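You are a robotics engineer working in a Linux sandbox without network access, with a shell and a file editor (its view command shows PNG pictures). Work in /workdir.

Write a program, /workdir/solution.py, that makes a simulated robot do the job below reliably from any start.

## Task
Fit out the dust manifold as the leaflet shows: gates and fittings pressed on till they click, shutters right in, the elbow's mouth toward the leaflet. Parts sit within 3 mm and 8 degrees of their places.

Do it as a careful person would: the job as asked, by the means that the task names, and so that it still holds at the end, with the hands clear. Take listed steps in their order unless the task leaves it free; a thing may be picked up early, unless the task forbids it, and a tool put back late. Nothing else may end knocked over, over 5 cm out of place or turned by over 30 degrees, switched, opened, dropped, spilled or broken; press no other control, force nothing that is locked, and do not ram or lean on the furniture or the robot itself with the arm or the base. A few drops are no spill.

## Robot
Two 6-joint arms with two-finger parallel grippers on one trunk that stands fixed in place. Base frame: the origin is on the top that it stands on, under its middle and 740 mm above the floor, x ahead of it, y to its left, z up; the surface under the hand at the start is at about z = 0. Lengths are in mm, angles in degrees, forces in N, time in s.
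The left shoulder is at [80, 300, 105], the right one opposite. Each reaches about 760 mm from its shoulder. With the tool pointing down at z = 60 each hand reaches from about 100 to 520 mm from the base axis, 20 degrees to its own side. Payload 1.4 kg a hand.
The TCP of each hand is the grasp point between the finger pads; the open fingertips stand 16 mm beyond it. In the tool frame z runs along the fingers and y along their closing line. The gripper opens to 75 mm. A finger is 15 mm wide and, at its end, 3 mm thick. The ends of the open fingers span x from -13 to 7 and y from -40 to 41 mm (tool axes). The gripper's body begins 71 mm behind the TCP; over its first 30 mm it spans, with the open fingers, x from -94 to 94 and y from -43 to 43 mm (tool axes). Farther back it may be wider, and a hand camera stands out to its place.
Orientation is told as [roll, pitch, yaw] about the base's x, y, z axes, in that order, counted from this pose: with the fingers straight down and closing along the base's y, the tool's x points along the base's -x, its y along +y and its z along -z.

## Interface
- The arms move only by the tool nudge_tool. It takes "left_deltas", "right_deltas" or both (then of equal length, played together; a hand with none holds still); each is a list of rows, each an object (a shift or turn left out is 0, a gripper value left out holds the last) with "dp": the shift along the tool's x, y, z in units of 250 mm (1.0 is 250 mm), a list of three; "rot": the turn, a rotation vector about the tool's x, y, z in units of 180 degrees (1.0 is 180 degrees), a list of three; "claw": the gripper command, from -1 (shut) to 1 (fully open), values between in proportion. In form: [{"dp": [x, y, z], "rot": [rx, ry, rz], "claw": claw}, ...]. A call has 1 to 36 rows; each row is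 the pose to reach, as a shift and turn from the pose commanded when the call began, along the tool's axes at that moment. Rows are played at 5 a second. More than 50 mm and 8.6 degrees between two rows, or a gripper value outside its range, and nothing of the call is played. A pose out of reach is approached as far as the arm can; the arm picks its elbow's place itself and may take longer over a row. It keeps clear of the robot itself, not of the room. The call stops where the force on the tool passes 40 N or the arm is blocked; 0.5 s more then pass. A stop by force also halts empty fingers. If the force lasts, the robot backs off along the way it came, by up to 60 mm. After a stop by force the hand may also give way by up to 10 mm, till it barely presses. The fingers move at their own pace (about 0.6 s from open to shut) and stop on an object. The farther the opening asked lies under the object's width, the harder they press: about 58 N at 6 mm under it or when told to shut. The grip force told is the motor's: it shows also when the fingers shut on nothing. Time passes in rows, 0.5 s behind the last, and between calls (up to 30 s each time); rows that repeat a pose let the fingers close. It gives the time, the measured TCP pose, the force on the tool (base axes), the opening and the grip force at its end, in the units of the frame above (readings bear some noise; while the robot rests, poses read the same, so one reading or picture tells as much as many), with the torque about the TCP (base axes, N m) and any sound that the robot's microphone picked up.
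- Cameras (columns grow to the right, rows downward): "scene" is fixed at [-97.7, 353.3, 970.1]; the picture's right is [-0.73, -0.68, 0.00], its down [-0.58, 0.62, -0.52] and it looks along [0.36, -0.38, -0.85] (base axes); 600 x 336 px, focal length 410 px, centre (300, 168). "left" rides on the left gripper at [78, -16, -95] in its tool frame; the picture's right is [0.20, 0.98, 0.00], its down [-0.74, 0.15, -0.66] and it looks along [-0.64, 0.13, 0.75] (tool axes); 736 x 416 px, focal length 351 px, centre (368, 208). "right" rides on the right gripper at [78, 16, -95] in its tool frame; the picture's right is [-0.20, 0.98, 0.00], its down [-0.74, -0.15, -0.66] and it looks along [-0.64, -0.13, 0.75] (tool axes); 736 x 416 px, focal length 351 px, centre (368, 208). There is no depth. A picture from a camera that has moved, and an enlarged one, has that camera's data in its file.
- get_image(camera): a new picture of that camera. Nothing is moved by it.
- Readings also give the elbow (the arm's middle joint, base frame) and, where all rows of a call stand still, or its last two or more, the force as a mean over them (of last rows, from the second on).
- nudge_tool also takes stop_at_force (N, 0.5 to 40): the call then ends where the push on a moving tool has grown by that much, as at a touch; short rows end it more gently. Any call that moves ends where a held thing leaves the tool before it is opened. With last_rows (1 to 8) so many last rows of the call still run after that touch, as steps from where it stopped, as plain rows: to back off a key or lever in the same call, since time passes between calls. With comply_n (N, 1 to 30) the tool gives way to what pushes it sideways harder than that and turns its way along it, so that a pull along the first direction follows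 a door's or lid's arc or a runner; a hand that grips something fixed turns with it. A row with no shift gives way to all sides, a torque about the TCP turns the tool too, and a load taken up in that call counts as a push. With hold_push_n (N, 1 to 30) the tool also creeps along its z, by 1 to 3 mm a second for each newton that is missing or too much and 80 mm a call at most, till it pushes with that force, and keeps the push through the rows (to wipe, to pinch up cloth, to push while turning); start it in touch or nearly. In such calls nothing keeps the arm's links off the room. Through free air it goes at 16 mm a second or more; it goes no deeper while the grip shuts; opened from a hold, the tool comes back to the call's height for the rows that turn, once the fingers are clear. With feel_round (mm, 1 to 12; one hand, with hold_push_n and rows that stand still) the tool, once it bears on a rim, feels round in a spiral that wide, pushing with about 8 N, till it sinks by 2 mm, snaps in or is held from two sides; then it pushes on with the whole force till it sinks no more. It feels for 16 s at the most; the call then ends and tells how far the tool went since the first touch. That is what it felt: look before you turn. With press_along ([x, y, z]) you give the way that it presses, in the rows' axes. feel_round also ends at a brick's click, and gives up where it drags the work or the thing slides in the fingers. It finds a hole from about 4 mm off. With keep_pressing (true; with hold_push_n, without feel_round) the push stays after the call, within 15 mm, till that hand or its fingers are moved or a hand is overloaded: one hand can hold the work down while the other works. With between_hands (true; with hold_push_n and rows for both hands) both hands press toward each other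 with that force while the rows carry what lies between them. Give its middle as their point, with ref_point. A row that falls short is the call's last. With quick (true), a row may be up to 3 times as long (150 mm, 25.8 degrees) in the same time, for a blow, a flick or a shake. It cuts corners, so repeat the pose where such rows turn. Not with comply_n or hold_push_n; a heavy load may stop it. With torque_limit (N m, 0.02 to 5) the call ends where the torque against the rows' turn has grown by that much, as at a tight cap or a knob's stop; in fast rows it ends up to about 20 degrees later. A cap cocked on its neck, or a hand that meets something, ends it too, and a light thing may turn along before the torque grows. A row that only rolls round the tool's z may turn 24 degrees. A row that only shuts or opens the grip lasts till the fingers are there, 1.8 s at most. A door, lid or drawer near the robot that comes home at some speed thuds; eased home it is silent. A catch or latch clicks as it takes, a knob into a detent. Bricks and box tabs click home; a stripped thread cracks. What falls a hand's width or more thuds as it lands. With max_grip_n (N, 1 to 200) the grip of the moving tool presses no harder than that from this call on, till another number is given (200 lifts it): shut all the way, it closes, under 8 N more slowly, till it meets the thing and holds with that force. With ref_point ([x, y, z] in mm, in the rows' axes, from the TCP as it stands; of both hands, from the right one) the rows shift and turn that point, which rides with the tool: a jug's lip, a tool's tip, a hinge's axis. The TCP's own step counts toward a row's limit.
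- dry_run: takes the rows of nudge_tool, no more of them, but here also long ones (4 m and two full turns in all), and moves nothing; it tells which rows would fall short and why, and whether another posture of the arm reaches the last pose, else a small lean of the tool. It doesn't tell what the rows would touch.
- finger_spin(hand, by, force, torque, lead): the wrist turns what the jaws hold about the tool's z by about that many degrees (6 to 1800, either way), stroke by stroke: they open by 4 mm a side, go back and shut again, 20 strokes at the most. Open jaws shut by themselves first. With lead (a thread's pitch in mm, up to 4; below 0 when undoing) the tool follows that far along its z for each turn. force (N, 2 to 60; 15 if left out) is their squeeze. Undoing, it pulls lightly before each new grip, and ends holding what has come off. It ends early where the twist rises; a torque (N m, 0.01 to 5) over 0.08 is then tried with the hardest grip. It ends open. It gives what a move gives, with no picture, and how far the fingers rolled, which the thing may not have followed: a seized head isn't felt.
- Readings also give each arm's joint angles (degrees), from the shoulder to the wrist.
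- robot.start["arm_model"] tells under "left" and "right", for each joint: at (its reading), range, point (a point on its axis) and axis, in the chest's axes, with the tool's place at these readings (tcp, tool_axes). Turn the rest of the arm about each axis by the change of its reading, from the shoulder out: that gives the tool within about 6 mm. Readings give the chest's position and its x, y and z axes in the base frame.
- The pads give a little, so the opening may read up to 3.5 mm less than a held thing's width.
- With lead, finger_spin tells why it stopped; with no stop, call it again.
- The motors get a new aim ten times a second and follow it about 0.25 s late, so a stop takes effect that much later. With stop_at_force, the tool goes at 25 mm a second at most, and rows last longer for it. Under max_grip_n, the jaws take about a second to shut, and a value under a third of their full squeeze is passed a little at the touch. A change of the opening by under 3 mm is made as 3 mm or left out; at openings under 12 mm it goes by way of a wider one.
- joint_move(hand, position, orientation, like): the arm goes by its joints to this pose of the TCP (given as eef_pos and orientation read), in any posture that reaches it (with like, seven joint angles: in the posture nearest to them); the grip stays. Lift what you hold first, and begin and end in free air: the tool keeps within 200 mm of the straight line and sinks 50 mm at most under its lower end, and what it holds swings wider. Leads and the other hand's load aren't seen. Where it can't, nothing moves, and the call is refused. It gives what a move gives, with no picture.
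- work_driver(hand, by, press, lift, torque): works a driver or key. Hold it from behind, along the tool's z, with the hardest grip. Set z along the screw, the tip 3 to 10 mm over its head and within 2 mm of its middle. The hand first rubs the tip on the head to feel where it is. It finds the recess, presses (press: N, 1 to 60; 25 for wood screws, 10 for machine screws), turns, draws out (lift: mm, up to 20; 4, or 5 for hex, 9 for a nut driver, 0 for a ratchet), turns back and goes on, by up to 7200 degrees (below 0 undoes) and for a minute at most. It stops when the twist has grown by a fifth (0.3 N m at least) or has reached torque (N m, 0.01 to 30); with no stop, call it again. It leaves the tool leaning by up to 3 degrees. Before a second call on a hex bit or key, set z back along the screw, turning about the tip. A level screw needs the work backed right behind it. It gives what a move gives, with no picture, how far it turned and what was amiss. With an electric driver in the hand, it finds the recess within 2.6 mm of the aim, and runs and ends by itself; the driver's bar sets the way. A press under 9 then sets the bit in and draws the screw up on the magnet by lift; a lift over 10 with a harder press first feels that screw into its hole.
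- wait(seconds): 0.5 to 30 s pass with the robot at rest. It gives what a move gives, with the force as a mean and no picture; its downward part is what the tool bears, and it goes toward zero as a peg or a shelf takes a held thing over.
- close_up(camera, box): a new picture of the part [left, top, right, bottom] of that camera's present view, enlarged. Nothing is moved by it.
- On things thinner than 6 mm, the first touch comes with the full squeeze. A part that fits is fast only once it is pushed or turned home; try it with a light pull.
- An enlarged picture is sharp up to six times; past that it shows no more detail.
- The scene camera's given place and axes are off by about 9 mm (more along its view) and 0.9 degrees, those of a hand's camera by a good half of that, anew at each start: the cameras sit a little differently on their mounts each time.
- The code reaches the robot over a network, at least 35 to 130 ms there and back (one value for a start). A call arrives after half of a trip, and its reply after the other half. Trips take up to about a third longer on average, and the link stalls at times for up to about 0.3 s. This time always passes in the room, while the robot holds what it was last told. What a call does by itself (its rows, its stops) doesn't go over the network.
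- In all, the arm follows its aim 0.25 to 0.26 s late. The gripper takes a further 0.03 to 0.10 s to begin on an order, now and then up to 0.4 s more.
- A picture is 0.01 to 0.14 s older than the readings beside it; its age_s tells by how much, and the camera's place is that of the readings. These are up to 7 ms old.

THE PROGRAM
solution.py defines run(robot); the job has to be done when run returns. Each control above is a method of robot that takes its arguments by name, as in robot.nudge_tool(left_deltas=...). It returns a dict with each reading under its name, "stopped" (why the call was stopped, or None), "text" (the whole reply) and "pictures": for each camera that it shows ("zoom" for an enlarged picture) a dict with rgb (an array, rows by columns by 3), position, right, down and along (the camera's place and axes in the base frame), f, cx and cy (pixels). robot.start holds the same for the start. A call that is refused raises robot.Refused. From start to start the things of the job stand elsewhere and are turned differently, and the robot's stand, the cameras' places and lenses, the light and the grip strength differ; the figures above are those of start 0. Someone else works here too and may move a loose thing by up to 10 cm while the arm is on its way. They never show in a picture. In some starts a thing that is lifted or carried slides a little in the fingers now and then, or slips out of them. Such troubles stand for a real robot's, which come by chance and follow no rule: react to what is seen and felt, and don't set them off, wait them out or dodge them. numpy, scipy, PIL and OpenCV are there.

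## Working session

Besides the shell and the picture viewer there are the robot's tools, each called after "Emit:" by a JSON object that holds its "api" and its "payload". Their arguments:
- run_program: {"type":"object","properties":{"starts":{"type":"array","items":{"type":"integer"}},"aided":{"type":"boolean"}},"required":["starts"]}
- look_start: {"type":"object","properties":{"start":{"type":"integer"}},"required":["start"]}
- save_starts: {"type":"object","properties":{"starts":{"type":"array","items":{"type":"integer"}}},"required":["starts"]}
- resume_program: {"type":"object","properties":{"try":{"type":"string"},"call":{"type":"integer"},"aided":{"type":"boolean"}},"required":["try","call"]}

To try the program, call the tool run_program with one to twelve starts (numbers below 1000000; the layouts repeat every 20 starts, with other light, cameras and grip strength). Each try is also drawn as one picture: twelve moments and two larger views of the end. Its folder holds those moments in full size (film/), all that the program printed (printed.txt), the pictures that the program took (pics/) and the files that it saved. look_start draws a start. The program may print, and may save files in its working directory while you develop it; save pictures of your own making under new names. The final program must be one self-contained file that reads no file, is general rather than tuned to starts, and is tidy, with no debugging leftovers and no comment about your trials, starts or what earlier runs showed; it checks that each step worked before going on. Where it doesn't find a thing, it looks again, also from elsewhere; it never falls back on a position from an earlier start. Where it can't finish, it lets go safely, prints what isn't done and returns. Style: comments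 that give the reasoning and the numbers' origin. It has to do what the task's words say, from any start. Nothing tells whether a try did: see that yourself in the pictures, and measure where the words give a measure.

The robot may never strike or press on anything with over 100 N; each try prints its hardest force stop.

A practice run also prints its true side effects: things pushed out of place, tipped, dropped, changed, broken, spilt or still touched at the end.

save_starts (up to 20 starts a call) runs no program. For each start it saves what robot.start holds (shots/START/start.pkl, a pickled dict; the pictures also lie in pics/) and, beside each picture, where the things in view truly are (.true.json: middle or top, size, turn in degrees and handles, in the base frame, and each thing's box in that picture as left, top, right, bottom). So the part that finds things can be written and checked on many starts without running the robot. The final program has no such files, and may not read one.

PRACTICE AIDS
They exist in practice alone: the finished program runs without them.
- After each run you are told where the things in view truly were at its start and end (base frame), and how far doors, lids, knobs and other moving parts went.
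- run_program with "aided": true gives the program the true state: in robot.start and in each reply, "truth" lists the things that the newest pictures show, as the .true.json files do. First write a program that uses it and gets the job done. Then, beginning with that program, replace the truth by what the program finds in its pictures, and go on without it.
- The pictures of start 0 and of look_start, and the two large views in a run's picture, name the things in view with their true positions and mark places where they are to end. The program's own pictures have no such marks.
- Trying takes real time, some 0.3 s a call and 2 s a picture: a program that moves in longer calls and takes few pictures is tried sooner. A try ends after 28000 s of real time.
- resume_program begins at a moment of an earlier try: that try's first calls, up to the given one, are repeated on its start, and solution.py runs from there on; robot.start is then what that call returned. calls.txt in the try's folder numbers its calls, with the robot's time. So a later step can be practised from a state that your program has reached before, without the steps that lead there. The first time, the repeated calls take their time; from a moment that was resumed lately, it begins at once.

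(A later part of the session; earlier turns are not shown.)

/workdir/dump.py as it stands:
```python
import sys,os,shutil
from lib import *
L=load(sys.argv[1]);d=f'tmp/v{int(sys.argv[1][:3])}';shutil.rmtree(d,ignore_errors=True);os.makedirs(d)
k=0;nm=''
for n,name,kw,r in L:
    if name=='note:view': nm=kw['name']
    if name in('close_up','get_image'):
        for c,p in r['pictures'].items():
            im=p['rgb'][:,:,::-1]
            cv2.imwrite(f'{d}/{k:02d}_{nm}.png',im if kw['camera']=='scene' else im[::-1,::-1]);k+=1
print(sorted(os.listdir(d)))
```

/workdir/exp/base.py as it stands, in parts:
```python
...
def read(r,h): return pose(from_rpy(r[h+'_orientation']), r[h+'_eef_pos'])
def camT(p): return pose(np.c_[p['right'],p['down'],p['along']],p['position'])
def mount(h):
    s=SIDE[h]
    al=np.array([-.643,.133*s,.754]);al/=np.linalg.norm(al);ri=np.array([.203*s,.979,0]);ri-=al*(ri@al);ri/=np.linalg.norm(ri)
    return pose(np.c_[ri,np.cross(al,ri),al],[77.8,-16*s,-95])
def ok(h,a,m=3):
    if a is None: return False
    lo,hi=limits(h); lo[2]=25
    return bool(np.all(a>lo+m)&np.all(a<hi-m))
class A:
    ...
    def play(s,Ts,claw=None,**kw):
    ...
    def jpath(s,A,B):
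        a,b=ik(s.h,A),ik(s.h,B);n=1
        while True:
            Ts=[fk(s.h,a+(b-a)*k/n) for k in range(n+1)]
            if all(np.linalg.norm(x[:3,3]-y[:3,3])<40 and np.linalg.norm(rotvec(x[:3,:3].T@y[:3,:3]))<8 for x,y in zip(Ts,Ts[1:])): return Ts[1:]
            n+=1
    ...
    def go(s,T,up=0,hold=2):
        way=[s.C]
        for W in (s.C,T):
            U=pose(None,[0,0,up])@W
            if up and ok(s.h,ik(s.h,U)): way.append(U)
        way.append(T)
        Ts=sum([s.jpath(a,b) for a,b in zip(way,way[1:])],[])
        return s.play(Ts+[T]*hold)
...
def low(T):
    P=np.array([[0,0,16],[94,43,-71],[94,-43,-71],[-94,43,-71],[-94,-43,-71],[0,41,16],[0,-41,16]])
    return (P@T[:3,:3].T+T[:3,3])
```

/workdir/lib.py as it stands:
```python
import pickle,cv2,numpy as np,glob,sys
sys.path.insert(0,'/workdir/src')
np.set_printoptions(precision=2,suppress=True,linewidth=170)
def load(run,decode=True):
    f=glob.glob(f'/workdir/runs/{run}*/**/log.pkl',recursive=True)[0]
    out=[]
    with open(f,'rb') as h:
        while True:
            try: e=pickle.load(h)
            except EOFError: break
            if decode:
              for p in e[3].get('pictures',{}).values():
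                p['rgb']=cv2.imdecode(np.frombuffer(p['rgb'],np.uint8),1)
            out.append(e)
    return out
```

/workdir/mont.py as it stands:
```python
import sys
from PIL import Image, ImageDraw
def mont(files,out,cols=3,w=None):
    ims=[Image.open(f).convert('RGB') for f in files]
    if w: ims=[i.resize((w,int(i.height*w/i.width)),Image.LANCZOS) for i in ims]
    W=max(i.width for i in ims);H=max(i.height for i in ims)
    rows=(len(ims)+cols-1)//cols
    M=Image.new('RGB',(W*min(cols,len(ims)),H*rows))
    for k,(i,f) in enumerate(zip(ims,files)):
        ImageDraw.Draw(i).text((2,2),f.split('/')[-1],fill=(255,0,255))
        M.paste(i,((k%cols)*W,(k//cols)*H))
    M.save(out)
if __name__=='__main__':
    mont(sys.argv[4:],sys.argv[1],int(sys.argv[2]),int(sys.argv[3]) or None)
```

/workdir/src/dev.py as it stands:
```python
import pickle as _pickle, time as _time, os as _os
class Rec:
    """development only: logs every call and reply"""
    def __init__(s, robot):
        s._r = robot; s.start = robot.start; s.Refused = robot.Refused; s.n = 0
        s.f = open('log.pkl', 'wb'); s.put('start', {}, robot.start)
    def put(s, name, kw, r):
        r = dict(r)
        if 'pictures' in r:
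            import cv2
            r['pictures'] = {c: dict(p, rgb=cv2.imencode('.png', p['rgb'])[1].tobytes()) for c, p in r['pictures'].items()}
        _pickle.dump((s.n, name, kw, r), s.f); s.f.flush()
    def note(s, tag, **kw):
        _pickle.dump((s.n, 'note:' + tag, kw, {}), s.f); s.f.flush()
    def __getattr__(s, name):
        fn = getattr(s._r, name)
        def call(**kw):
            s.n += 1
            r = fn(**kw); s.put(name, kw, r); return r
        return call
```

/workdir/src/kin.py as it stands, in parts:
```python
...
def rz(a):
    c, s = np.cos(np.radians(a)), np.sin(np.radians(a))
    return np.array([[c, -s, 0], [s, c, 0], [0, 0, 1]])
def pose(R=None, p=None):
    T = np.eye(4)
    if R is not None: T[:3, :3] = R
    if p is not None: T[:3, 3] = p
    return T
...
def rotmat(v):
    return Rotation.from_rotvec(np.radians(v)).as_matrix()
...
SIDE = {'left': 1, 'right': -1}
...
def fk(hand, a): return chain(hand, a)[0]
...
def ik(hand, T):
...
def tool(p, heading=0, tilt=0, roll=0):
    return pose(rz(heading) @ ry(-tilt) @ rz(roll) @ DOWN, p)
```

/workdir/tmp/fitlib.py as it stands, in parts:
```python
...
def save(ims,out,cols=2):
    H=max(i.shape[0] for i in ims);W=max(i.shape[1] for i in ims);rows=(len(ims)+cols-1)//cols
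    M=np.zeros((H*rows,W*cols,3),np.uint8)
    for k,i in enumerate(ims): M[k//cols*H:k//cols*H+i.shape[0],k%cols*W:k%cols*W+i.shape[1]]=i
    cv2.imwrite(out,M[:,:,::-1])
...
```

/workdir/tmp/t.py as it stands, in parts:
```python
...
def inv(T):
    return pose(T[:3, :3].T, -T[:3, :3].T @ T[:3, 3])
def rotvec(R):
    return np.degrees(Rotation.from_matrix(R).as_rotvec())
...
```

View /workdir/tmp/m2.png

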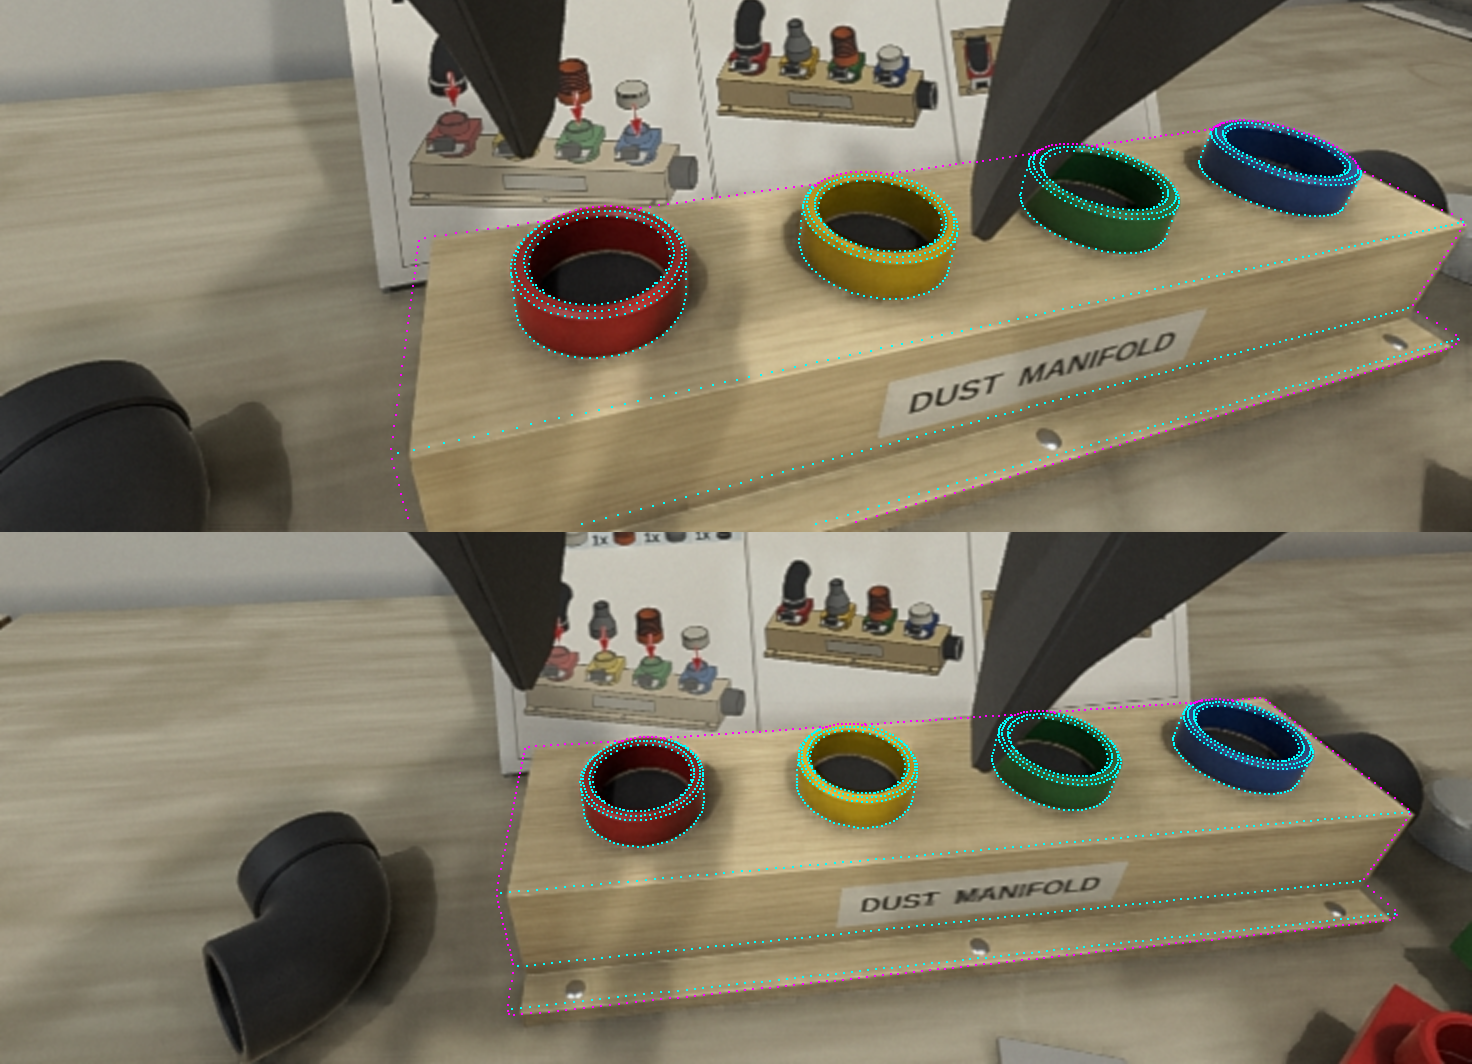

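```bash
cd /workdir && ls tmp/v7 tmp/v5 runs/007*/ runs/007*/pics pics && python mont.py tmp/m.png 4 490 tmp/v7/1[1-9]*.png tmp/v7/2*.png tmp/v7/00*.png
```

```text
pics:

runs/007_start10/:
calls.txt
film
film.png
log.pkl
pics
printed.txt
solution.py

runs/007_start10/pics:
000_left.json
000_left.png
000_right.json
000_right.png
000_scene.json
000_scene.png
006_zoom.json
006_zoom.png
007_right.json
007_right.png
009_zoom.json
009_zoom.png
010_right.json
010_right.png
013_zoom.json
013_zoom.png
014_right.json
014_right.png
016_zoom.json
016_zoom.png
017_right.json
017_right.png
020_zoom.json
020_zoom.png
021_right.json
021_right.png
023_zoom.json
023_zoom.png
030_left.json
030_left.png
032_left.json
032_left.png
034_left.json
034_left.png
037_left.json
037_left.png
040_right.json
040_right.png
043_right.json
043_right.png
045_right.json
045_right.png
047_right.json
047_right.png
052_left.json
052_left.png
062_left.json
062_left.png
067_left.json
067_left.png
072_left.json
072_left.png
075_left.json
075_left.png
078_left.json
078_left.png

tmp/v5:
00_yellow.png
01_yellow.png
02_yellow.png
03_yellow.png
04_yellow.png
05_shutter.png
06_shutter.png
07_shutter.png
08_blue.png
09_blue.png
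10_elbow.png
11_elbow.png
12_elbow.png
13_elbow.png
14_cuff.png
15_cuff.png
16_cuff.png
17_man.png
18_man.png
19_man.png
20_man.png
21_man.png
22_man.png
23_red.png
24_red.png
25_red.png
26_red.png
27_shutter.png
28_shutter.png
29_shutter.png
30_reducer.png
31_reducer.png
32_reducer.png
33_reducer.png
34_cap.png
35_cap.png

tmp/v7:
00_grip.png
01_grip.png
02_grip.png
03_grip.png
04_grip.png
05_grip.png
06_grip.png
07_grip.png
08_grip.png
09_grip.png
10_grip.png
11_fing.png
12_fing.png
13_fing.png
14_fing.png
15_fing.png
16_fing.png
17_fing.png
18_fing.png
19_press.png
20_press.png
21_press.png
22_press.png
23_press.png
24_press.png
```

View /workdir/tmp/m.png

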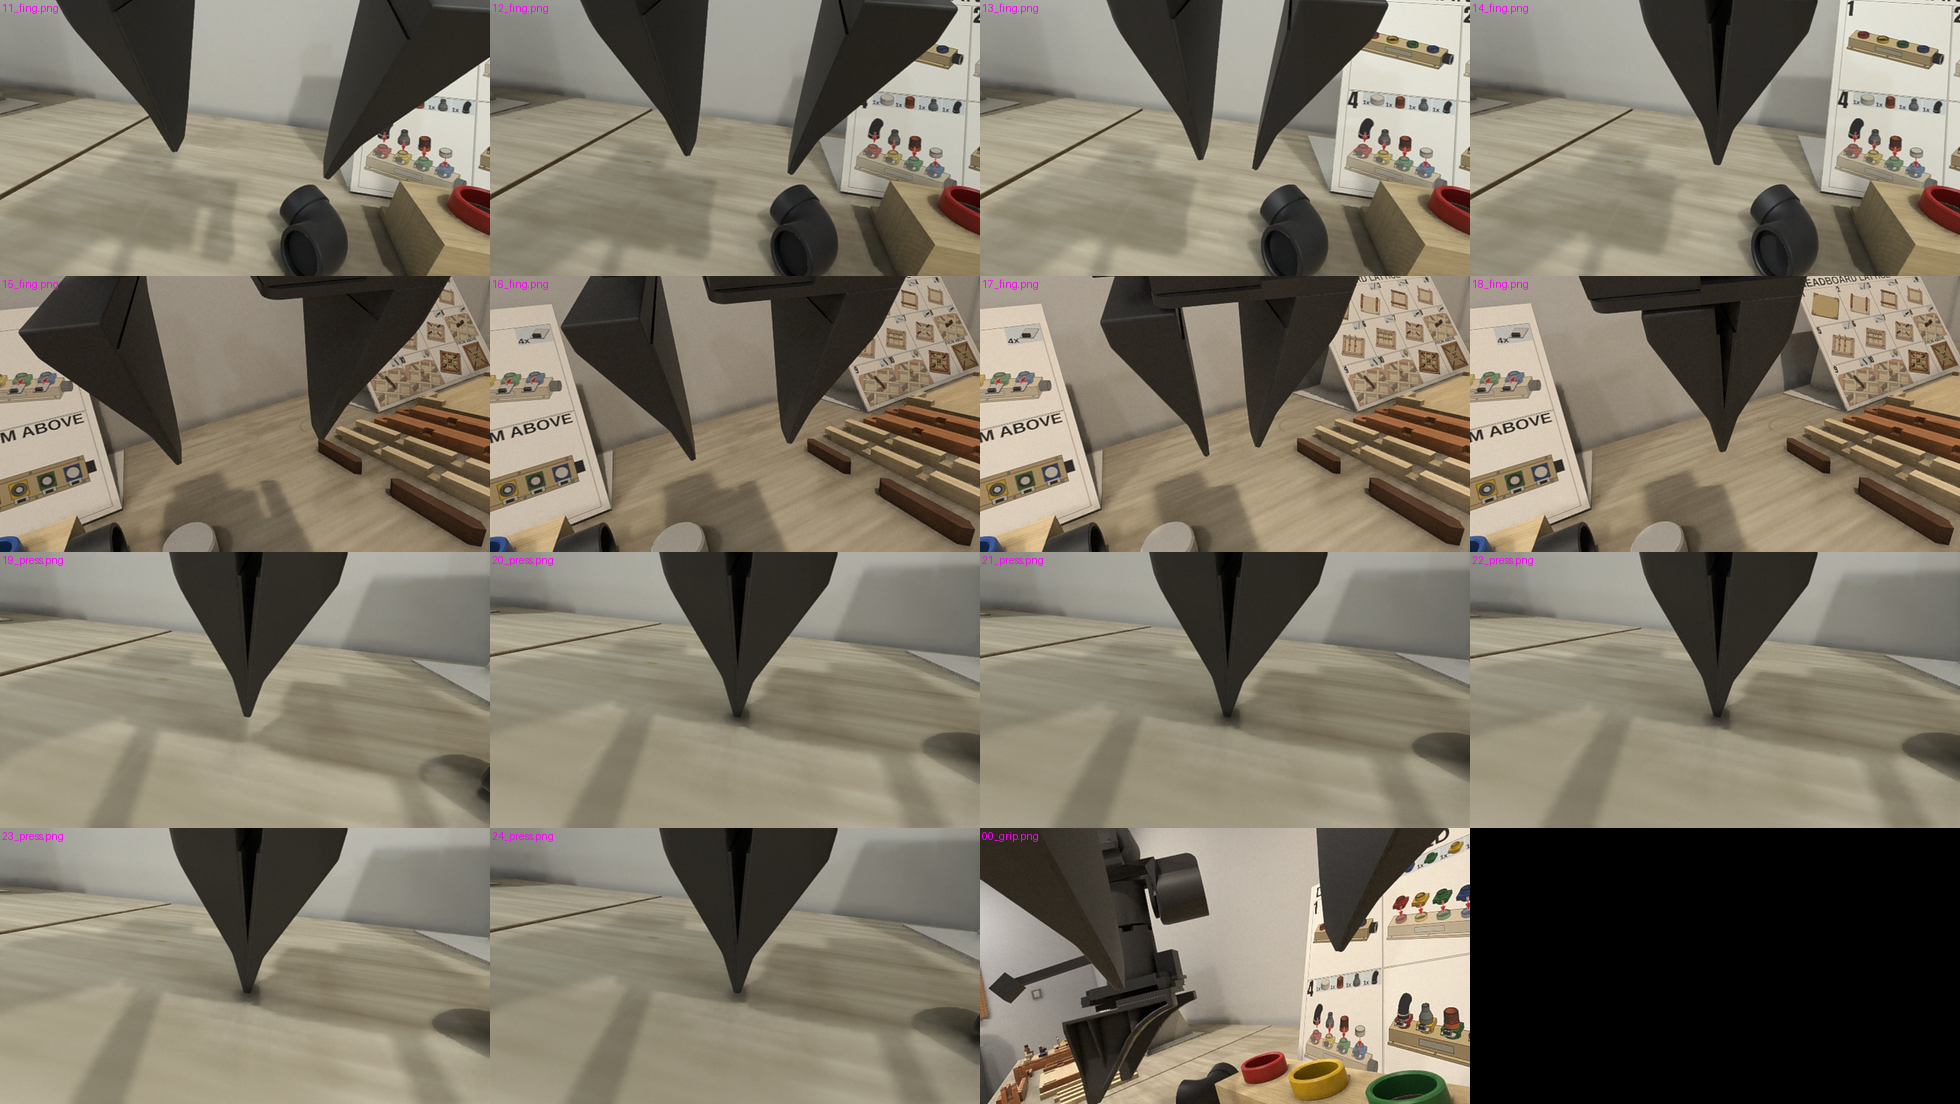

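View /workdir/start0/pics/000_scene.png

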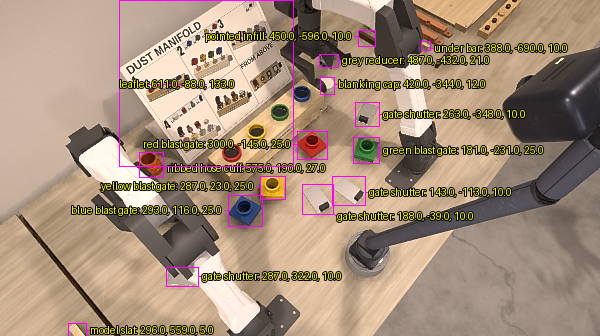

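```bash
cd /workdir && cat > exp/e4.py <<'EOF'
def run(robot):
    robot=Rec(robot)
    tr=robot.start['truth']
    print(type(tr), str(tr)[:600])
    things=tr if isinstance(tr,list) else sum(tr.values(),[])
EOF
python - <<'EOF'
from lib import *
L=load('007')
t=L[0][3]['truth'];print(type(t));print(str(t)[:1500])
import json,glob
S={}
for f in glob.glob('shots/*/pics/*.true.json'):
    d=json.load(open(f))
    for th in (d if isinstance(d,list) else d.get('things',[])):
        S.setdefault(th['name'],set()).add(str(th.get('size')))
for k,v in S.items(): print(k,list(v)[:6])
EOF
```

```text
<class 'list'>
[{'name': 'gate shutter', 'centre': [237.0, 38.0, 10.0], 'size': [46.0, 76.0, 20.0], 'yaw': -75.0, 'tilt': 0, 'foot_top_z': [0.0, 20.0]}, {'name': 'gate shutter', 'centre': [343.0, -4.0, 10.0], 'size': [46.0, 76.0, 20.0], 'yaw': -107.0, 'tilt': 0, 'foot_top_z': [0.0, 20.0]}, {'name': 'gate shutter', 'centre': [231.0, 289.0, 10.0], 'size': [46.0, 76.0, 20.0], 'yaw': -11.0, 'tilt': 0, 'foot_top_z': [0.0, 20.0]}, {'name': 'gate shutter', 'centre': [146.0, -204.0, 10.0], 'size': [46.0, 76.0, 20.0], 'yaw': -63.0, 'tilt': 0, 'foot_top_z': [0.0, 20.0]}, {'name': 'red blast gate', 'centre': [334.0, -121.0, 25.0], 'size': [56.0, 60.0, 49.0], 'yaw': -151.0, 'tilt': 0, 'foot_top_z': [0.0, 49.0]}, {'name': 'black elbow', 'centre': [449.0, 268.0, 23.0], 'size': [49.0, 68.0, 74.0], 'yaw': -86.0, 'tilt': 99, 'foot_top_z': [-14.0, 59.0]}, {'name': 'yellow blast gate', 'centre': [300.0, 127.0, 25.0], 'size': [56.0, 60.0, 49.0], 'yaw': -72.0, 'tilt': 0, 'foot_top_z': [0.0, 49.0]}, {'name': 'grey reducer', 'centre': [215.0, -300.0, 21.0], 'size': [49.0, 49.0, 62.0], 'yaw': 106.0, 'tilt': 104, 'foot_top_z': [-10.0, 52.0]}, {'name': 'green blast gate', 'centre': [362.0, -215.0, 25.0], 'size':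 [56.0, 60.0, 49.0], 'yaw': -8.0, 'tilt': 0, 'foot_top_z': [0.0, 49.0]}, {'name': 'ribbed hose cuff', 'centre': [236.0, 386.0, 27.0], 'size': [49.0, 49.0, 54.0], 'yaw': 166.0, 'tilt': 0, 'foot_top_z': [0.0, 54.0]}, {'name': 'blue blast gate', 'centre': [336.0, 266.0, 25.0], 'size': [56.0, 60.0, 49.0], 'yaw': 
gate shutter ['[46.0, 76.0, 20.0]']
red blast gate ['[56.0, 60.0, 49.0]']
black elbow ['[49.0, 68.0, 74.0]']
yellow blast gate ['[56.0, 60.0, 49.0]']
grey reducer ['[49.0, 49.0, 62.0]']
green blast gate ['[56.0, 60.0, 49.0]']
ribbed hose cuff ['[49.0, 49.0, 54.0]']
blue blast gate ['[56.0, 60.0, 49.0]']
blanking cap ['[49.0, 49.0, 24.0]']
pointed infill ['[80.0, 12.0, 20.0]']
under bar ['[225.0, 12.0, 20.0]']
leaflet ['[420.0, 193.0, 265.0]']
model slat ['[171.0, 16.0, 10.0]']
halved infill ['[80.0, 12.0, 20.0]']
frame stile ['[246.0, 24.0, 20.0]']
```

```bash
cd /workdir && cat > exp/e4.py <<'EOF'
def run(robot):
    robot=Rec(robot)
    lf=[t for t in robot.start['truth'] if t['name']=='leaflet'][0]
    yaw=(lf['yaw']+45)%90-45
    W=pose(rz(yaw),np.array([lf['centre'][0],lf['centre'][1],0])-rz(yaw)@[180,0,0])
    print(lf,W[:3,3])
    robot.note('man',W=W)
    home={h:tool([300,380*SIDE[h],230],20*SIDE[h],25) for h in SIDE}
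    arms={h:A(robot,h,home[h]) for h in SIDE}
    rng=np.random.default_rng(1)
    def safe(h,T):
        P=np.r_[low(T),[(T@[-44,0,-166,1])[:3],(T@[-100,0,-140,1])[:3]]];Q=(P-W[:3,3])@W[:3,:3]
        return ok(h,ik(h,T),4) and ik(h,T)[2]<125 and P[:,2].min()>105 and Q[:,0].max()<45 and SIDE[h]*P[:,1].min()>-190 and SIDE[h]*P[:,1].max()>-190
    for h in SIDE:
        a=arms[h]
        for c in (1,.33,-.33):
            r=a.play([a.C]*5,claw=c);robot.note('view',name='fing');robot.get_image(camera=h);robot.close_up(camera=h,box=[200,140,540,330])
        a.play([a.C]*5,claw=-1);robot.note('view',name='fing');robot.get_image(camera=h)
        n=0
        while n<26:
            tg=(W@[0,rng.uniform(-120,120),60,1])[:3]
            az=np.degrees(np.arctan2(tg[1]-300*SIDE[h],tg[0]-60))+rng.uniform(-40,40)
            el=rng.uniform(15,70);d=rng.uniform(170,380);roll=rng.uniform(-60,60)
            T=tool([0,0,0],az,90-el-30,0);ax=np.array([np.cos(np.radians(el))*np.cos(np.radians(az)),np.cos(np.radians(el))*np.sin(np.radians(az)),-np.sin(np.radians(el))])
            T[:3,:3]=rotmat(ax*roll)@T[:3,:3];T[:3,3]=tg-d*ax-T[:3,:3]@mount(h)[:3,3]
            if not safe(h,T) or not all(safe(h,X) for X in a.jpath(a.C,T)[1:]): continue
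            r=a.go(T)
            if any('reach' in k for k in r): print('short');arms[h]=a=A(robot,h,T)
            robot.note('view',name='man');robot.note('cmd',C=T);robot.get_image(camera=h);n+=1
            if n%4==0:
                # same place, approached from either side
                q=ik(h,T)
                for s in (1,-1):
                    X=fk(h,q+s*np.array([2.5,2.5,-2.5,2.5,2.5,2.5]))
                    if not ok(h,ik(h,X),0): continue
                    a.play([X]*2+[T]*3);robot.note('cmd',C=T);robot.get_image(camera=h)
        a.go(home[h])
EOF
cat src/kin.py src/dev.py exp/base.py exp/e4.py > solution.py
```

```text
(no output)
```

Emit:
{"api": "run_program", "payload": {"starts": [10,0,3], "aided": true}}

```text
start 10: the program crashed; ended at 0 s after 0 calls; force stops 0; side effects: none; picture: runs/008_start10/film.png
truly, at the start (base frame, mm): gate shutter middle [237.0, 38.0, 10.0], turned -75.0 degrees; gate shutter middle [343.0, -4.0, 10.0], turned -107.0 degrees; gate shutter middle [231.0, 289.0, 10.0], turned -11.0 degrees; gate shutter middle [146.0, -204.0, 10.0], turned -63.0 degrees; red blast gate middle [334.0, -121.0, 25.0], turned -151.0 degrees; black elbow middle [449.0, 268.0, 23.0], turned -86.0 degrees; yellow blast gate middle [300.0, 127.0, 25.0], turned -72.0 degrees; grey reducer middle [215.0, -300.0, 21.0], turned 106.0 degrees; green blast gate middle [362.0, -215.0, 25.0], turned -8.0 degrees; ribbed hose cuff middle [236.0, 386.0, 27.0], turned 166.0 degrees; blue blast gate middle [336.0, 266.0, 25.0], turned 142.0 degrees; blanking cap middle [454.0, -275.0, 12.0], turned 11.0 degrees; pointed infill middle [380.0, -496.0, 10.0], turned 0.0 degrees; pointed infill middle [500.0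, -496.0, 10.0], turned 0.0 degrees; under bar middle [438.0, -546.0, 10.0], turned 0.0 degrees; under bar middle [438.0, -590.0, 10.0], turned 0.0 degrees
truly, at the end (base frame, mm): gate shutter middle [237.0, 38.0, 10.0], turned -75.0 degrees; gate shutter middle [343.0, -4.0, 10.0], turned -107.0 degrees; gate shutter middle [231.0, 289.0, 10.0], turned -11.0 degrees; gate shutter middle [146.0, -204.0, 10.0], turned -63.0 degrees; red blast gate middle [334.0, -121.0, 25.0], turned -151.0 degrees; black elbow middle [449.0, 268.0, 23.0], turned -86.0 degrees; yellow blast gate middle [300.0, 127.0, 25.0], turned -72.0 degrees; grey reducer middle [215.0, -300.0, 21.0], turned 106.0 degrees; green blast gate middle [362.0, -215.0, 25.0], turned -8.0 degrees; ribbed hose cuff middle [236.0, 386.0, 27.0], turned 166.0 degrees; blue blast gate middle [336.0, 266.0, 25.0], turned 142.0 degrees; blanking cap middle [454.0, -275.0, 12.0], turned 11.0 degrees; pointed infill middle [380.0, -496.0, 10.0], turned 0.0 degrees; pointed infill middle [500.0, -496.0, 10.0], turned 0.0 degrees; under bar middle [438.0, -546.0, 10.0], turned 0.0 degrees; under bar middle [438.0, -590.0, 10.0], turned 0.0 degrees
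Traceback (most recent call last):
  File "solution.py", line 146, in run
    lf=[t for t in robot.start['truth'] if t['name']=='leaflet'][0]
       ~~~~~~~~~~~~~~~~~~~~~~~~~~~~~~~~~~~~~~~~~~~~~~~~~~~~~~~~~^^^
IndexError: list index out of range

start 0: the program ran to its end; ended at 204 s after 178 calls; force stops 0; side effects: none; picture: runs/008_start0/film.png
truly, at the start (base frame, mm): gate shutter middle [188.0, -39.0, 10.0], turned -106.0 degrees; gate shutter middle [143.0, -113.0, 10.0], turned -89.0 degrees; gate shutter middle [287.0, 322.0, 10.0], turned -50.0 degrees; gate shutter middle [263.0, -348.0, 10.0], turned -163.0 degrees; red blast gate middle [300.0, -145.0, 25.0], turned 83.0 degrees; black elbow middle [436.0, 252.0, 23.0], turned -33.0 degrees; yellow blast gate middle [287.0, 23.0, 25.0], turned 131.0 degrees; grey reducer middle [487.0, -432.0, 21.0], turned 97.0 degrees; green blast gate middle [181.0, -231.0, 25.0], turned -157.0 degrees; ribbed hose cuff middle [575.0, 190.0, 27.0], turned -176.0 degrees; blue blast gate middle [293.0, 116.0, 25.0], turned -78.0 degrees; blanking cap middle [420.0, -344.0, 12.0], turned -159.0 degrees; leaflet middle [611.0, -88.0, 133.0], turned -90.0 degrees; model slat middle [296.0, 559.0, 5.0], turned 0.0 degrees; pointed infill middle [450.0, -596.0, 10.0], turned 0.0 degrees; under bar middle [388.0, -690.0, 10.0], turned 0.0 degrees
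truly, at the end (base frame, mm): gate shutter middle [188.0, -39.0, 10.0], turned -106.0 degrees; gate shutter middle [143.0, -113.0, 10.0], turned -89.0 degrees; gate shutter middle [287.0, 322.0, 10.0], turned -50.0 degrees; gate shutter middle [263.0, -348.0, 10.0], turned -163.0 degrees; red blast gate middle [300.0, -145.0, 25.0], turned 83.0 degrees; black elbow middle [436.0, 252.0, 23.0], turned -33.0 degrees; yellow blast gate middle [287.0, 23.0, 25.0], turned 131.0 degrees; grey reducer middle [487.0, -432.0, 21.0], turned 97.0 degrees; green blast gate middle [181.0, -231.0, 25.0], turned -157.0 degrees; ribbed hose cuff middle [575.0, 190.0, 27.0], turned -176.0 degrees; blue blast gate middle [293.0, 116.0, 25.0], turned -78.0 degrees; blanking cap middle [420.0, -344.0, 12.0], turned -159.0 degrees; model slat middle [296.0, 559.0, 5.0], turned 0.0 degrees; pointed infill middle [330.0, -596.0, 10.0], turned 0.0 degrees; pointed infill middle [450.0, -596.0, 10.0], turned 0.0 degrees; under bar middle [388.0, -646.0, 10.0], turned 0.0 degrees
{'name': 'leaflet', 'centre': [611.0, -88.0, 133.0], 'size': [420.0, 193.0, 265.0], 'yaw': -90.0, 'tilt': 0, 'foot_top_z': [0.0, 265.0]} [431. -88.   0.]

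start 3: the program crashed; ended at 0 s after 0 calls; force stops 0; side effects: none; picture: runs/008_start3/film.png
truly, at the start (base frame, mm): gate shutter middle [262.0, 51.0, 10.0], turned 79.0 degrees; gate shutter middle [192.0, -36.0, 10.0], turned -81.0 degrees; gate shutter middle [238.0, 305.0, 10.0], turned -42.0 degrees; gate shutter middle [266.0, -397.0, 10.0], turned 62.0 degrees; red blast gate middle [279.0, -148.0, 25.0], turned 48.0 degrees; black elbow middle [465.0, 301.0, 23.0], turned 60.0 degrees; yellow blast gate middle [290.0, 148.0, 25.0], turned -117.0 degrees; grey reducer middle [531.0, -282.0, 21.0], turned 125.0 degrees; green blast gate middle [215.0, -250.0, 25.0], turned 139.0 degrees; ribbed hose cuff middle [330.0, 297.0, 27.0], turned -117.0 degrees; blue blast gate middle [154.0, 183.0, 25.0], turned 117.0 degrees; blanking cap middle [417.0, -376.0, 12.0], turned 44.0 degrees; pointed infill middle [450.0, -496.0, 10.0], turned 0.0 degrees; pointed infill middle [330.0, -496.0, 10.0], turned 0.0 degrees; under bar middle [388.0, -546.0, 10.0], turned 0.0 degrees; under bar middle [388.0, -590.0, 10.0], turned 0.0 degrees
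truly, at the end (base frame, mm): gate shutter middle [262.0, 51.0, 10.0], turned 79.0 degrees; gate shutter middle [192.0, -36.0, 10.0], turned -81.0 degrees; gate shutter middle [238.0, 305.0, 10.0], turned -42.0 degrees; gate shutter middle [266.0, -397.0, 10.0], turned 62.0 degrees; red blast gate middle [279.0, -148.0, 25.0], turned 48.0 degrees; black elbow middle [465.0, 301.0, 23.0], turned 60.0 degrees; yellow blast gate middle [290.0, 148.0, 25.0], turned -117.0 degrees; grey reducer middle [531.0, -282.0, 21.0], turned 125.0 degrees; green blast gate middle [215.0, -250.0, 25.0], turned 139.0 degrees; ribbed hose cuff middle [330.0, 297.0, 27.0], turned -117.0 degrees; blue blast gate middle [154.0, 183.0, 25.0], turned 117.0 degrees; blanking cap middle [417.0, -376.0, 12.0], turned 44.0 degrees; pointed infill middle [450.0, -496.0, 10.0], turned 0.0 degrees; pointed infill middle [330.0, -496.0, 10.0], turned 0.0 degrees; under bar middle [388.0, -546.0, 10.0], turned 0.0 degrees; under bar middle [388.0, -590.0, 10.0], turned 0.0 degrees
Traceback (most recent call last):
  File "solution.py", line 146, in run
    lf=[t for t in robot.start['truth'] if t['name']=='leaflet'][0]
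       ~~~~~~~~~~~~~~~~~~~~~~~~~~~~~~~~~~~~~~~~~~~~~~~~~~~~~~~~~^^^
IndexError: list index out of range
```

```bash
ls /workdir/runs
```

```text
002_start1
003_start10
004_start10
005_start10
006_start10
007_start10
008_start0
008_start10
008_start3
```

```bash
cd /workdir && rm -rf runs/008_start10 runs/008_start3 && python dump.py 008 >/dev/null && python mont.py tmp/m.png 5 390 $(ls tmp/v8/*man* | awk 'NR%4==0')
```

```text
(no output)
```

View /workdir/tmp/m.png

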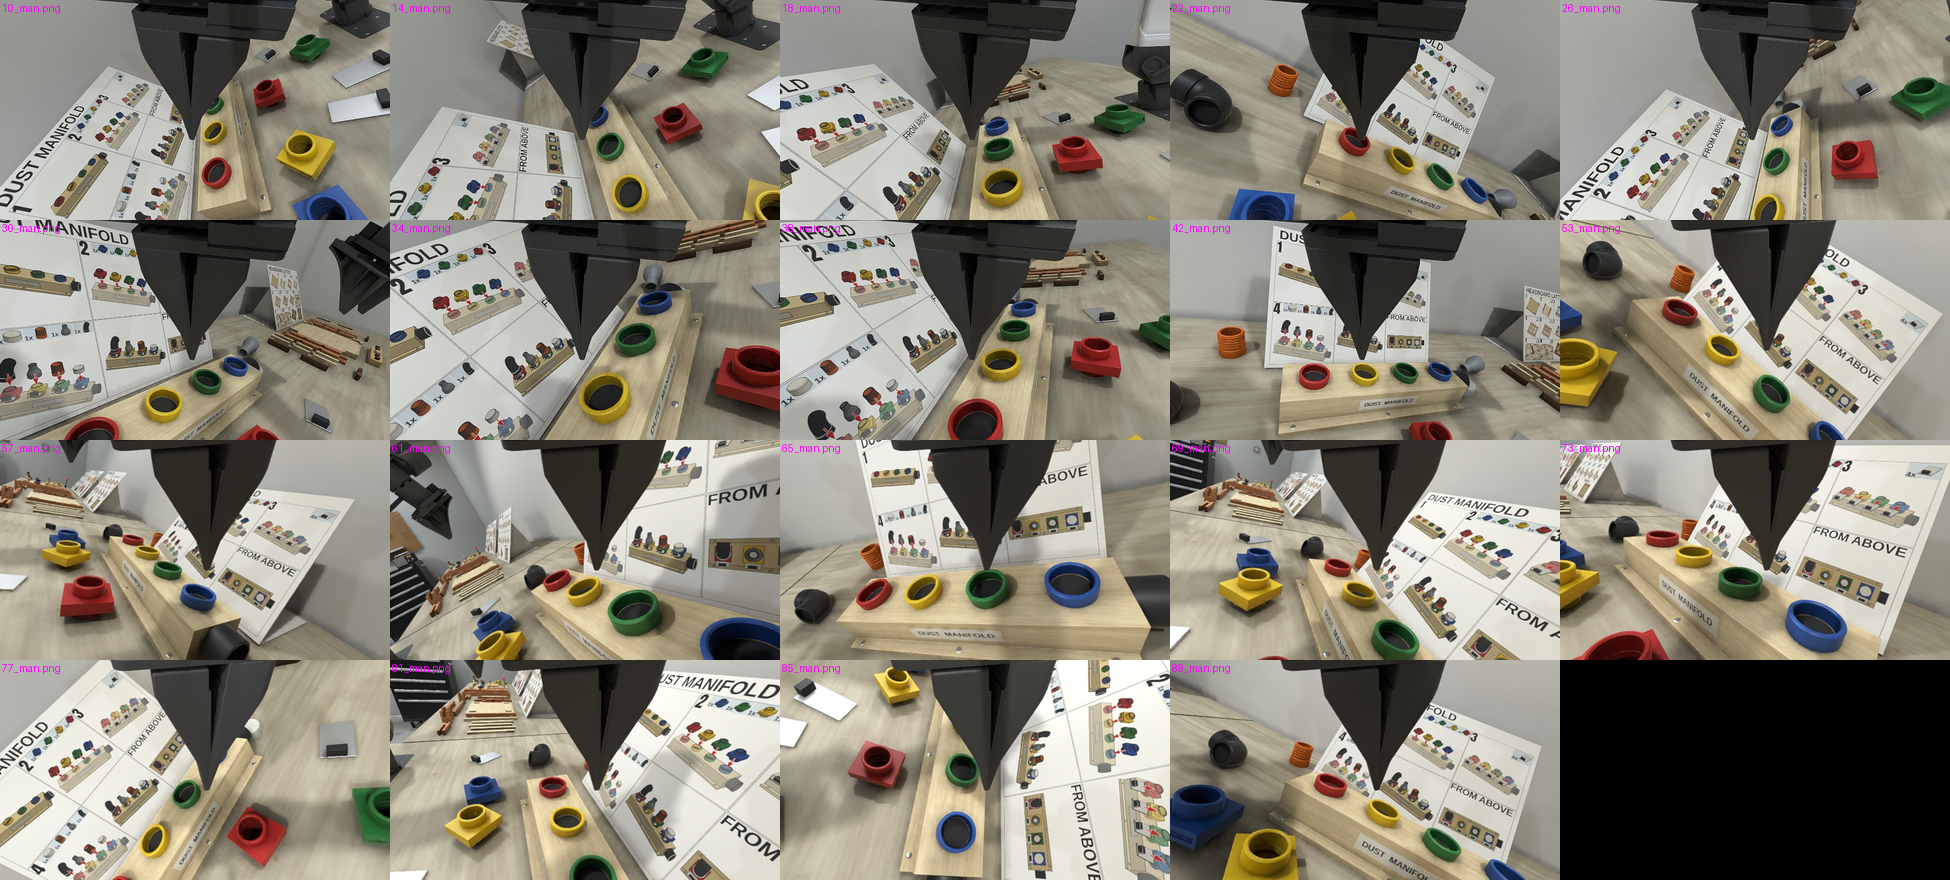

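```bash
cd /workdir && cat > tmp/a4.py <<'EOF'
exec(open('/workdir/tmp/fitlib.py').read())
ims=[]
for s in range(20):
    d=pickle.load(open(f'shots/{s}/start.pkl','rb'))
    out=[]
    for h in SIDE:
        p=d['pictures'][h];M=inv(read(d,h))@camT(p)
        out.append((M[:3,3].round(1),rotvec(mount(h)[:3,:3].T@M[:3,:3]).round(1),round(p['f'],1),p['rgb'].shape[:2]))
        if s<10: ims.append(cv2.resize(p['rgb'][::-1,::-1],None,fx=.53,fy=.53,interpolation=cv2.INTER_AREA))
    print(s,out)
save(ims,'tmp/m.png',4)
EOF
python tmp/a4.py
```

```text
0 [(array([ 77.7, -16.2, -95.1]), array([-0.1,  0. ,  0. ]), 351.1, (416, 736)), (array([ 77.6,  15.7, -95.2]), array([-0. , -0. ,  0.1]), 351.1, (416, 736))]
1 [(array([ 77.9, -15.9, -94.9]), array([-0., -0., -0.]), 351.1, (416, 736)), (array([ 77.4,  16.7, -95.3]), array([-0.1, -0. , -0.1]), 351.1, (416, 736))]
2 [(array([ 77.6, -16.3, -95.1]), array([ 0., -0., -0.]), 351.1, (416, 736)), (array([ 78.4,  15.5, -95.2]), array([ 0. , -0. , -0.1]), 351.1, (416, 736))]
3 [(array([ 78.1, -16.1, -94.6]), array([-0.1,  0.1,  0. ]), 351.1, (416, 736)), (array([ 77.6,  15.9, -95.2]), array([-0. ,  0.1,  0. ]), 351.1, (416, 736))]
4 [(array([ 77.7, -16.3, -94.9]), array([0. , 0. , 0.1]), 351.1, (416, 736)), (array([ 78.3,  16.1, -95.5]), array([ 0.1, -0. ,  0.1]), 351.1, (416, 736))]
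5 [(array([ 77.7, -16.1, -94.9]), array([ 0. , -0.1,  0.1]), 351.1, (416, 736)), (array([ 77.3,  15.8, -95.1]), array([-0. , -0.1,  0.1]), 351.1, (416, 736))]
6 [(array([ 77.6, -16.1, -94.8]), array([ 0. ,  0.1, -0. ]), 351.1, (416, 736)), (array([ 78.5,  15.6, -95.2]), array([-0., -0., -0.]), 351.1, (416, 736))]
7 [(array([ 77.9, -16.1, -94.9]), array([-0. ,  0.1,  0. ]), 351.1, (416, 736)), (array([ 78.2,  16.5, -95.4]), array([ 0.,  0., -0.]), 351.1, (416, 736))]
8 [(array([ 77.9, -16.3, -95.3]), array([ 0.1, -0. ,  0. ]), 351.1, (416, 736)), (array([ 77.1,  16.1, -95.2]), array([0.1, 0. , 0. ]), 351.1, (416, 736))]
9 [(array([ 77.7, -16. , -94.8]), array([ 0.1, -0. ,  0. ]), 351.1, (416, 736)), (array([ 77.3,  16.5, -95.2]), array([ 0.1, -0.1,  0.1]), 351.1, (416, 736))]
10 [(array([ 77.8, -16.2, -95. ]), array([-0., -0., -0.]), 351.1, (416, 736)), (array([ 77.6,  15.4, -95.2]), array([-0.1,  0. , -0. ]), 351.1, (416, 736))]
11 [(array([ 77.8, -16. , -95.1]), array([ 0.1, -0.1,  0.1]), 351.1, (416, 736)), (array([ 77.4,  15.9, -95.1]), array([ 0.1, -0.1,  0.1]), 351.1, (416, 736))]
12 [(array([ 78. , -16.3, -95. ]), array([ 0. ,  0.1, -0. ]), 351.1, (416, 736)), (array([ 77.6,  16.5, -94.9]), array([ 0. ,  0.1, -0.1]), 351.1, (416, 736))]
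13 [(array([ 77.9, -16.3, -94.9]), array([-0.1,  0.1,  0. ]), 351.1, (416, 736)), (array([ 78.2,  16.5, -95.1]), array([-0.1,  0.1,  0. ]), 351.1, (416, 736))]
14 [(array([ 77.9, -15.9, -94.9]), array([ 0. ,  0. , -0.1]), 351.1, (416, 736)), (array([ 77.3,  15.4, -95.2]), array([ 0.1,  0. , -0.1]), 351.1, (416, 736))]
15 [(array([ 77.7, -16. , -94.8]), array([ 0.1,  0.1, -0. ]), 351.1, (416, 736)), (array([ 78.1,  15.4, -95.4]), array([ 0.1,  0.1, -0.1]), 351.1, (416, 736))]
16 [(array([ 77.9, -16.4, -95. ]), array([ 0. , -0.1, -0. ]), 351.1, (416, 736)), (array([ 78.4,  16.7, -95.2]), array([-0.1, -0. , -0. ]), 351.1, (416, 736))]
17 [(array([ 77.7, -15.9, -95. ]), array([0. , 0.1, 0.1]), 351.1, (416, 736)), (array([ 77.3,  15.8, -95.2]), array([0. , 0.1, 0.1]), 351.1, (416, 736))]
18 [(array([ 78. , -16.5, -95. ]), array([-0.1, -0. ,  0. ]), 351.1, (416, 736)), (array([ 78.3,  16. , -94.9]), array([-0.1, -0.1, -0.1]), 351.1, (416, 736))]
19 [(array([ 78. , -15.8, -94.8]), array([-0. , -0.1,  0. ]), 351.1, (416, 736)), (array([ 77.2,  16.8, -95.3]), array([-0.1, -0.1,  0. ]), 351.1, (416, 736))]
```

View /workdir/tmp/m.png

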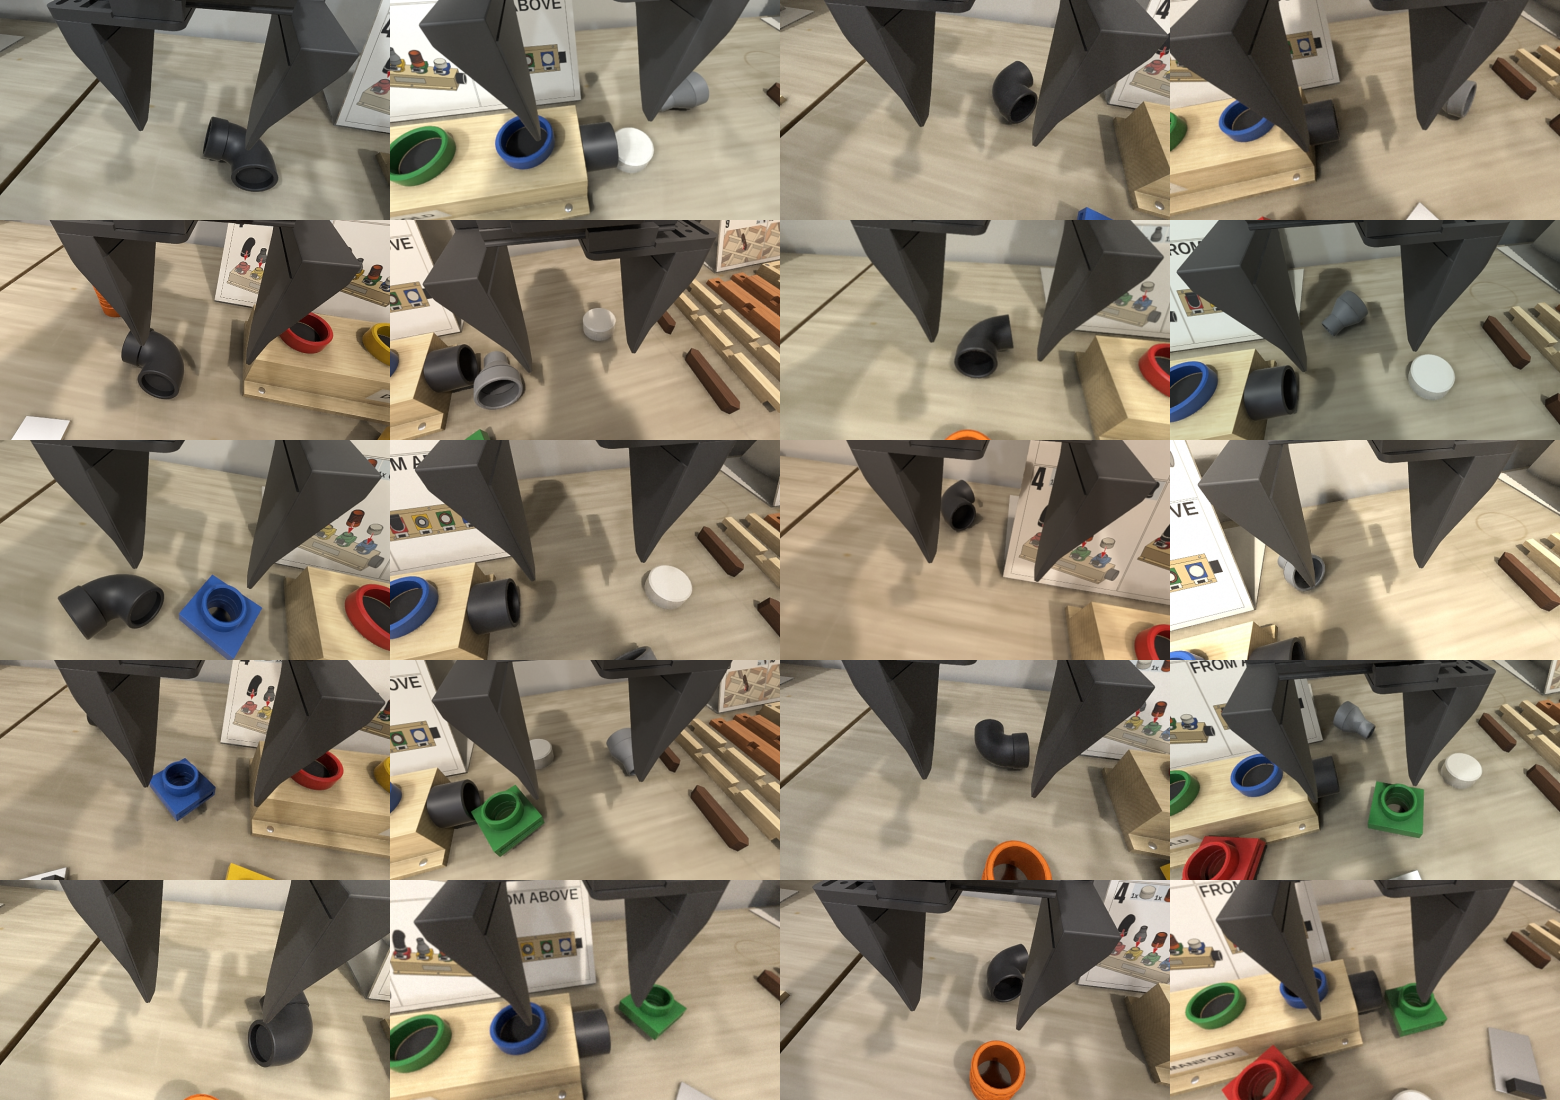

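```bash
cd /workdir && ls tmp/v8 | grep fing && python - <<'EOF'
import cv2,numpy as np
def g(f,s=1.35):
    im=cv2.imread(f).astype(np.float32)/255
    im=np.clip(im**0.55*1.25,0,1)*255
    return cv2.resize(im.astype(np.uint8),None,fx=s,fy=s,interpolation=cv2.INTER_CUBIC)
fs=['tmp/v8/00_fing.png','tmp/v8/01_fing.png','tmp/v7/15_fing.png','tmp/v7/11_fing.png']
ims=[g(f) for f in fs];H=max(i.shape[0] for i in ims);W=max(i.shape[1] for i in ims)
M=np.zeros((2*H,2*W,3),np.uint8)
for k,i in enumerate(ims): M[k//2*H:k//2*H+i.shape[0],k%2*W:k%2*W+i.shape[1]]=i
cv2.imwrite('tmp/m.png',M)
fs=['tmp/v7/%02d_grip.png'%k for k in (0,2,4,6,8,10)]
ims=[g(f,.9) for f in fs];H=max(i.shape[0] for i in ims);W=max(i.shape[1] for i in ims)
M=np.zeros((2*H,3*W,3),np.uint8)
for k,i in enumerate(ims): M[k//3*H:k//3*H+i.shape[0],k%3*W:k%3*W+i.shape[1]]=i
cv2.imwrite('tmp/m2.png',M)
EOF
```

```text
00_fing.png
01_fing.png
02_fing.png
03_fing.png
04_fing.png
05_fing.png
06_fing.png
45_fing.png
46_fing.png
47_fing.png
48_fing.png
49_fing.png
50_fing.png
51_fing.png
```

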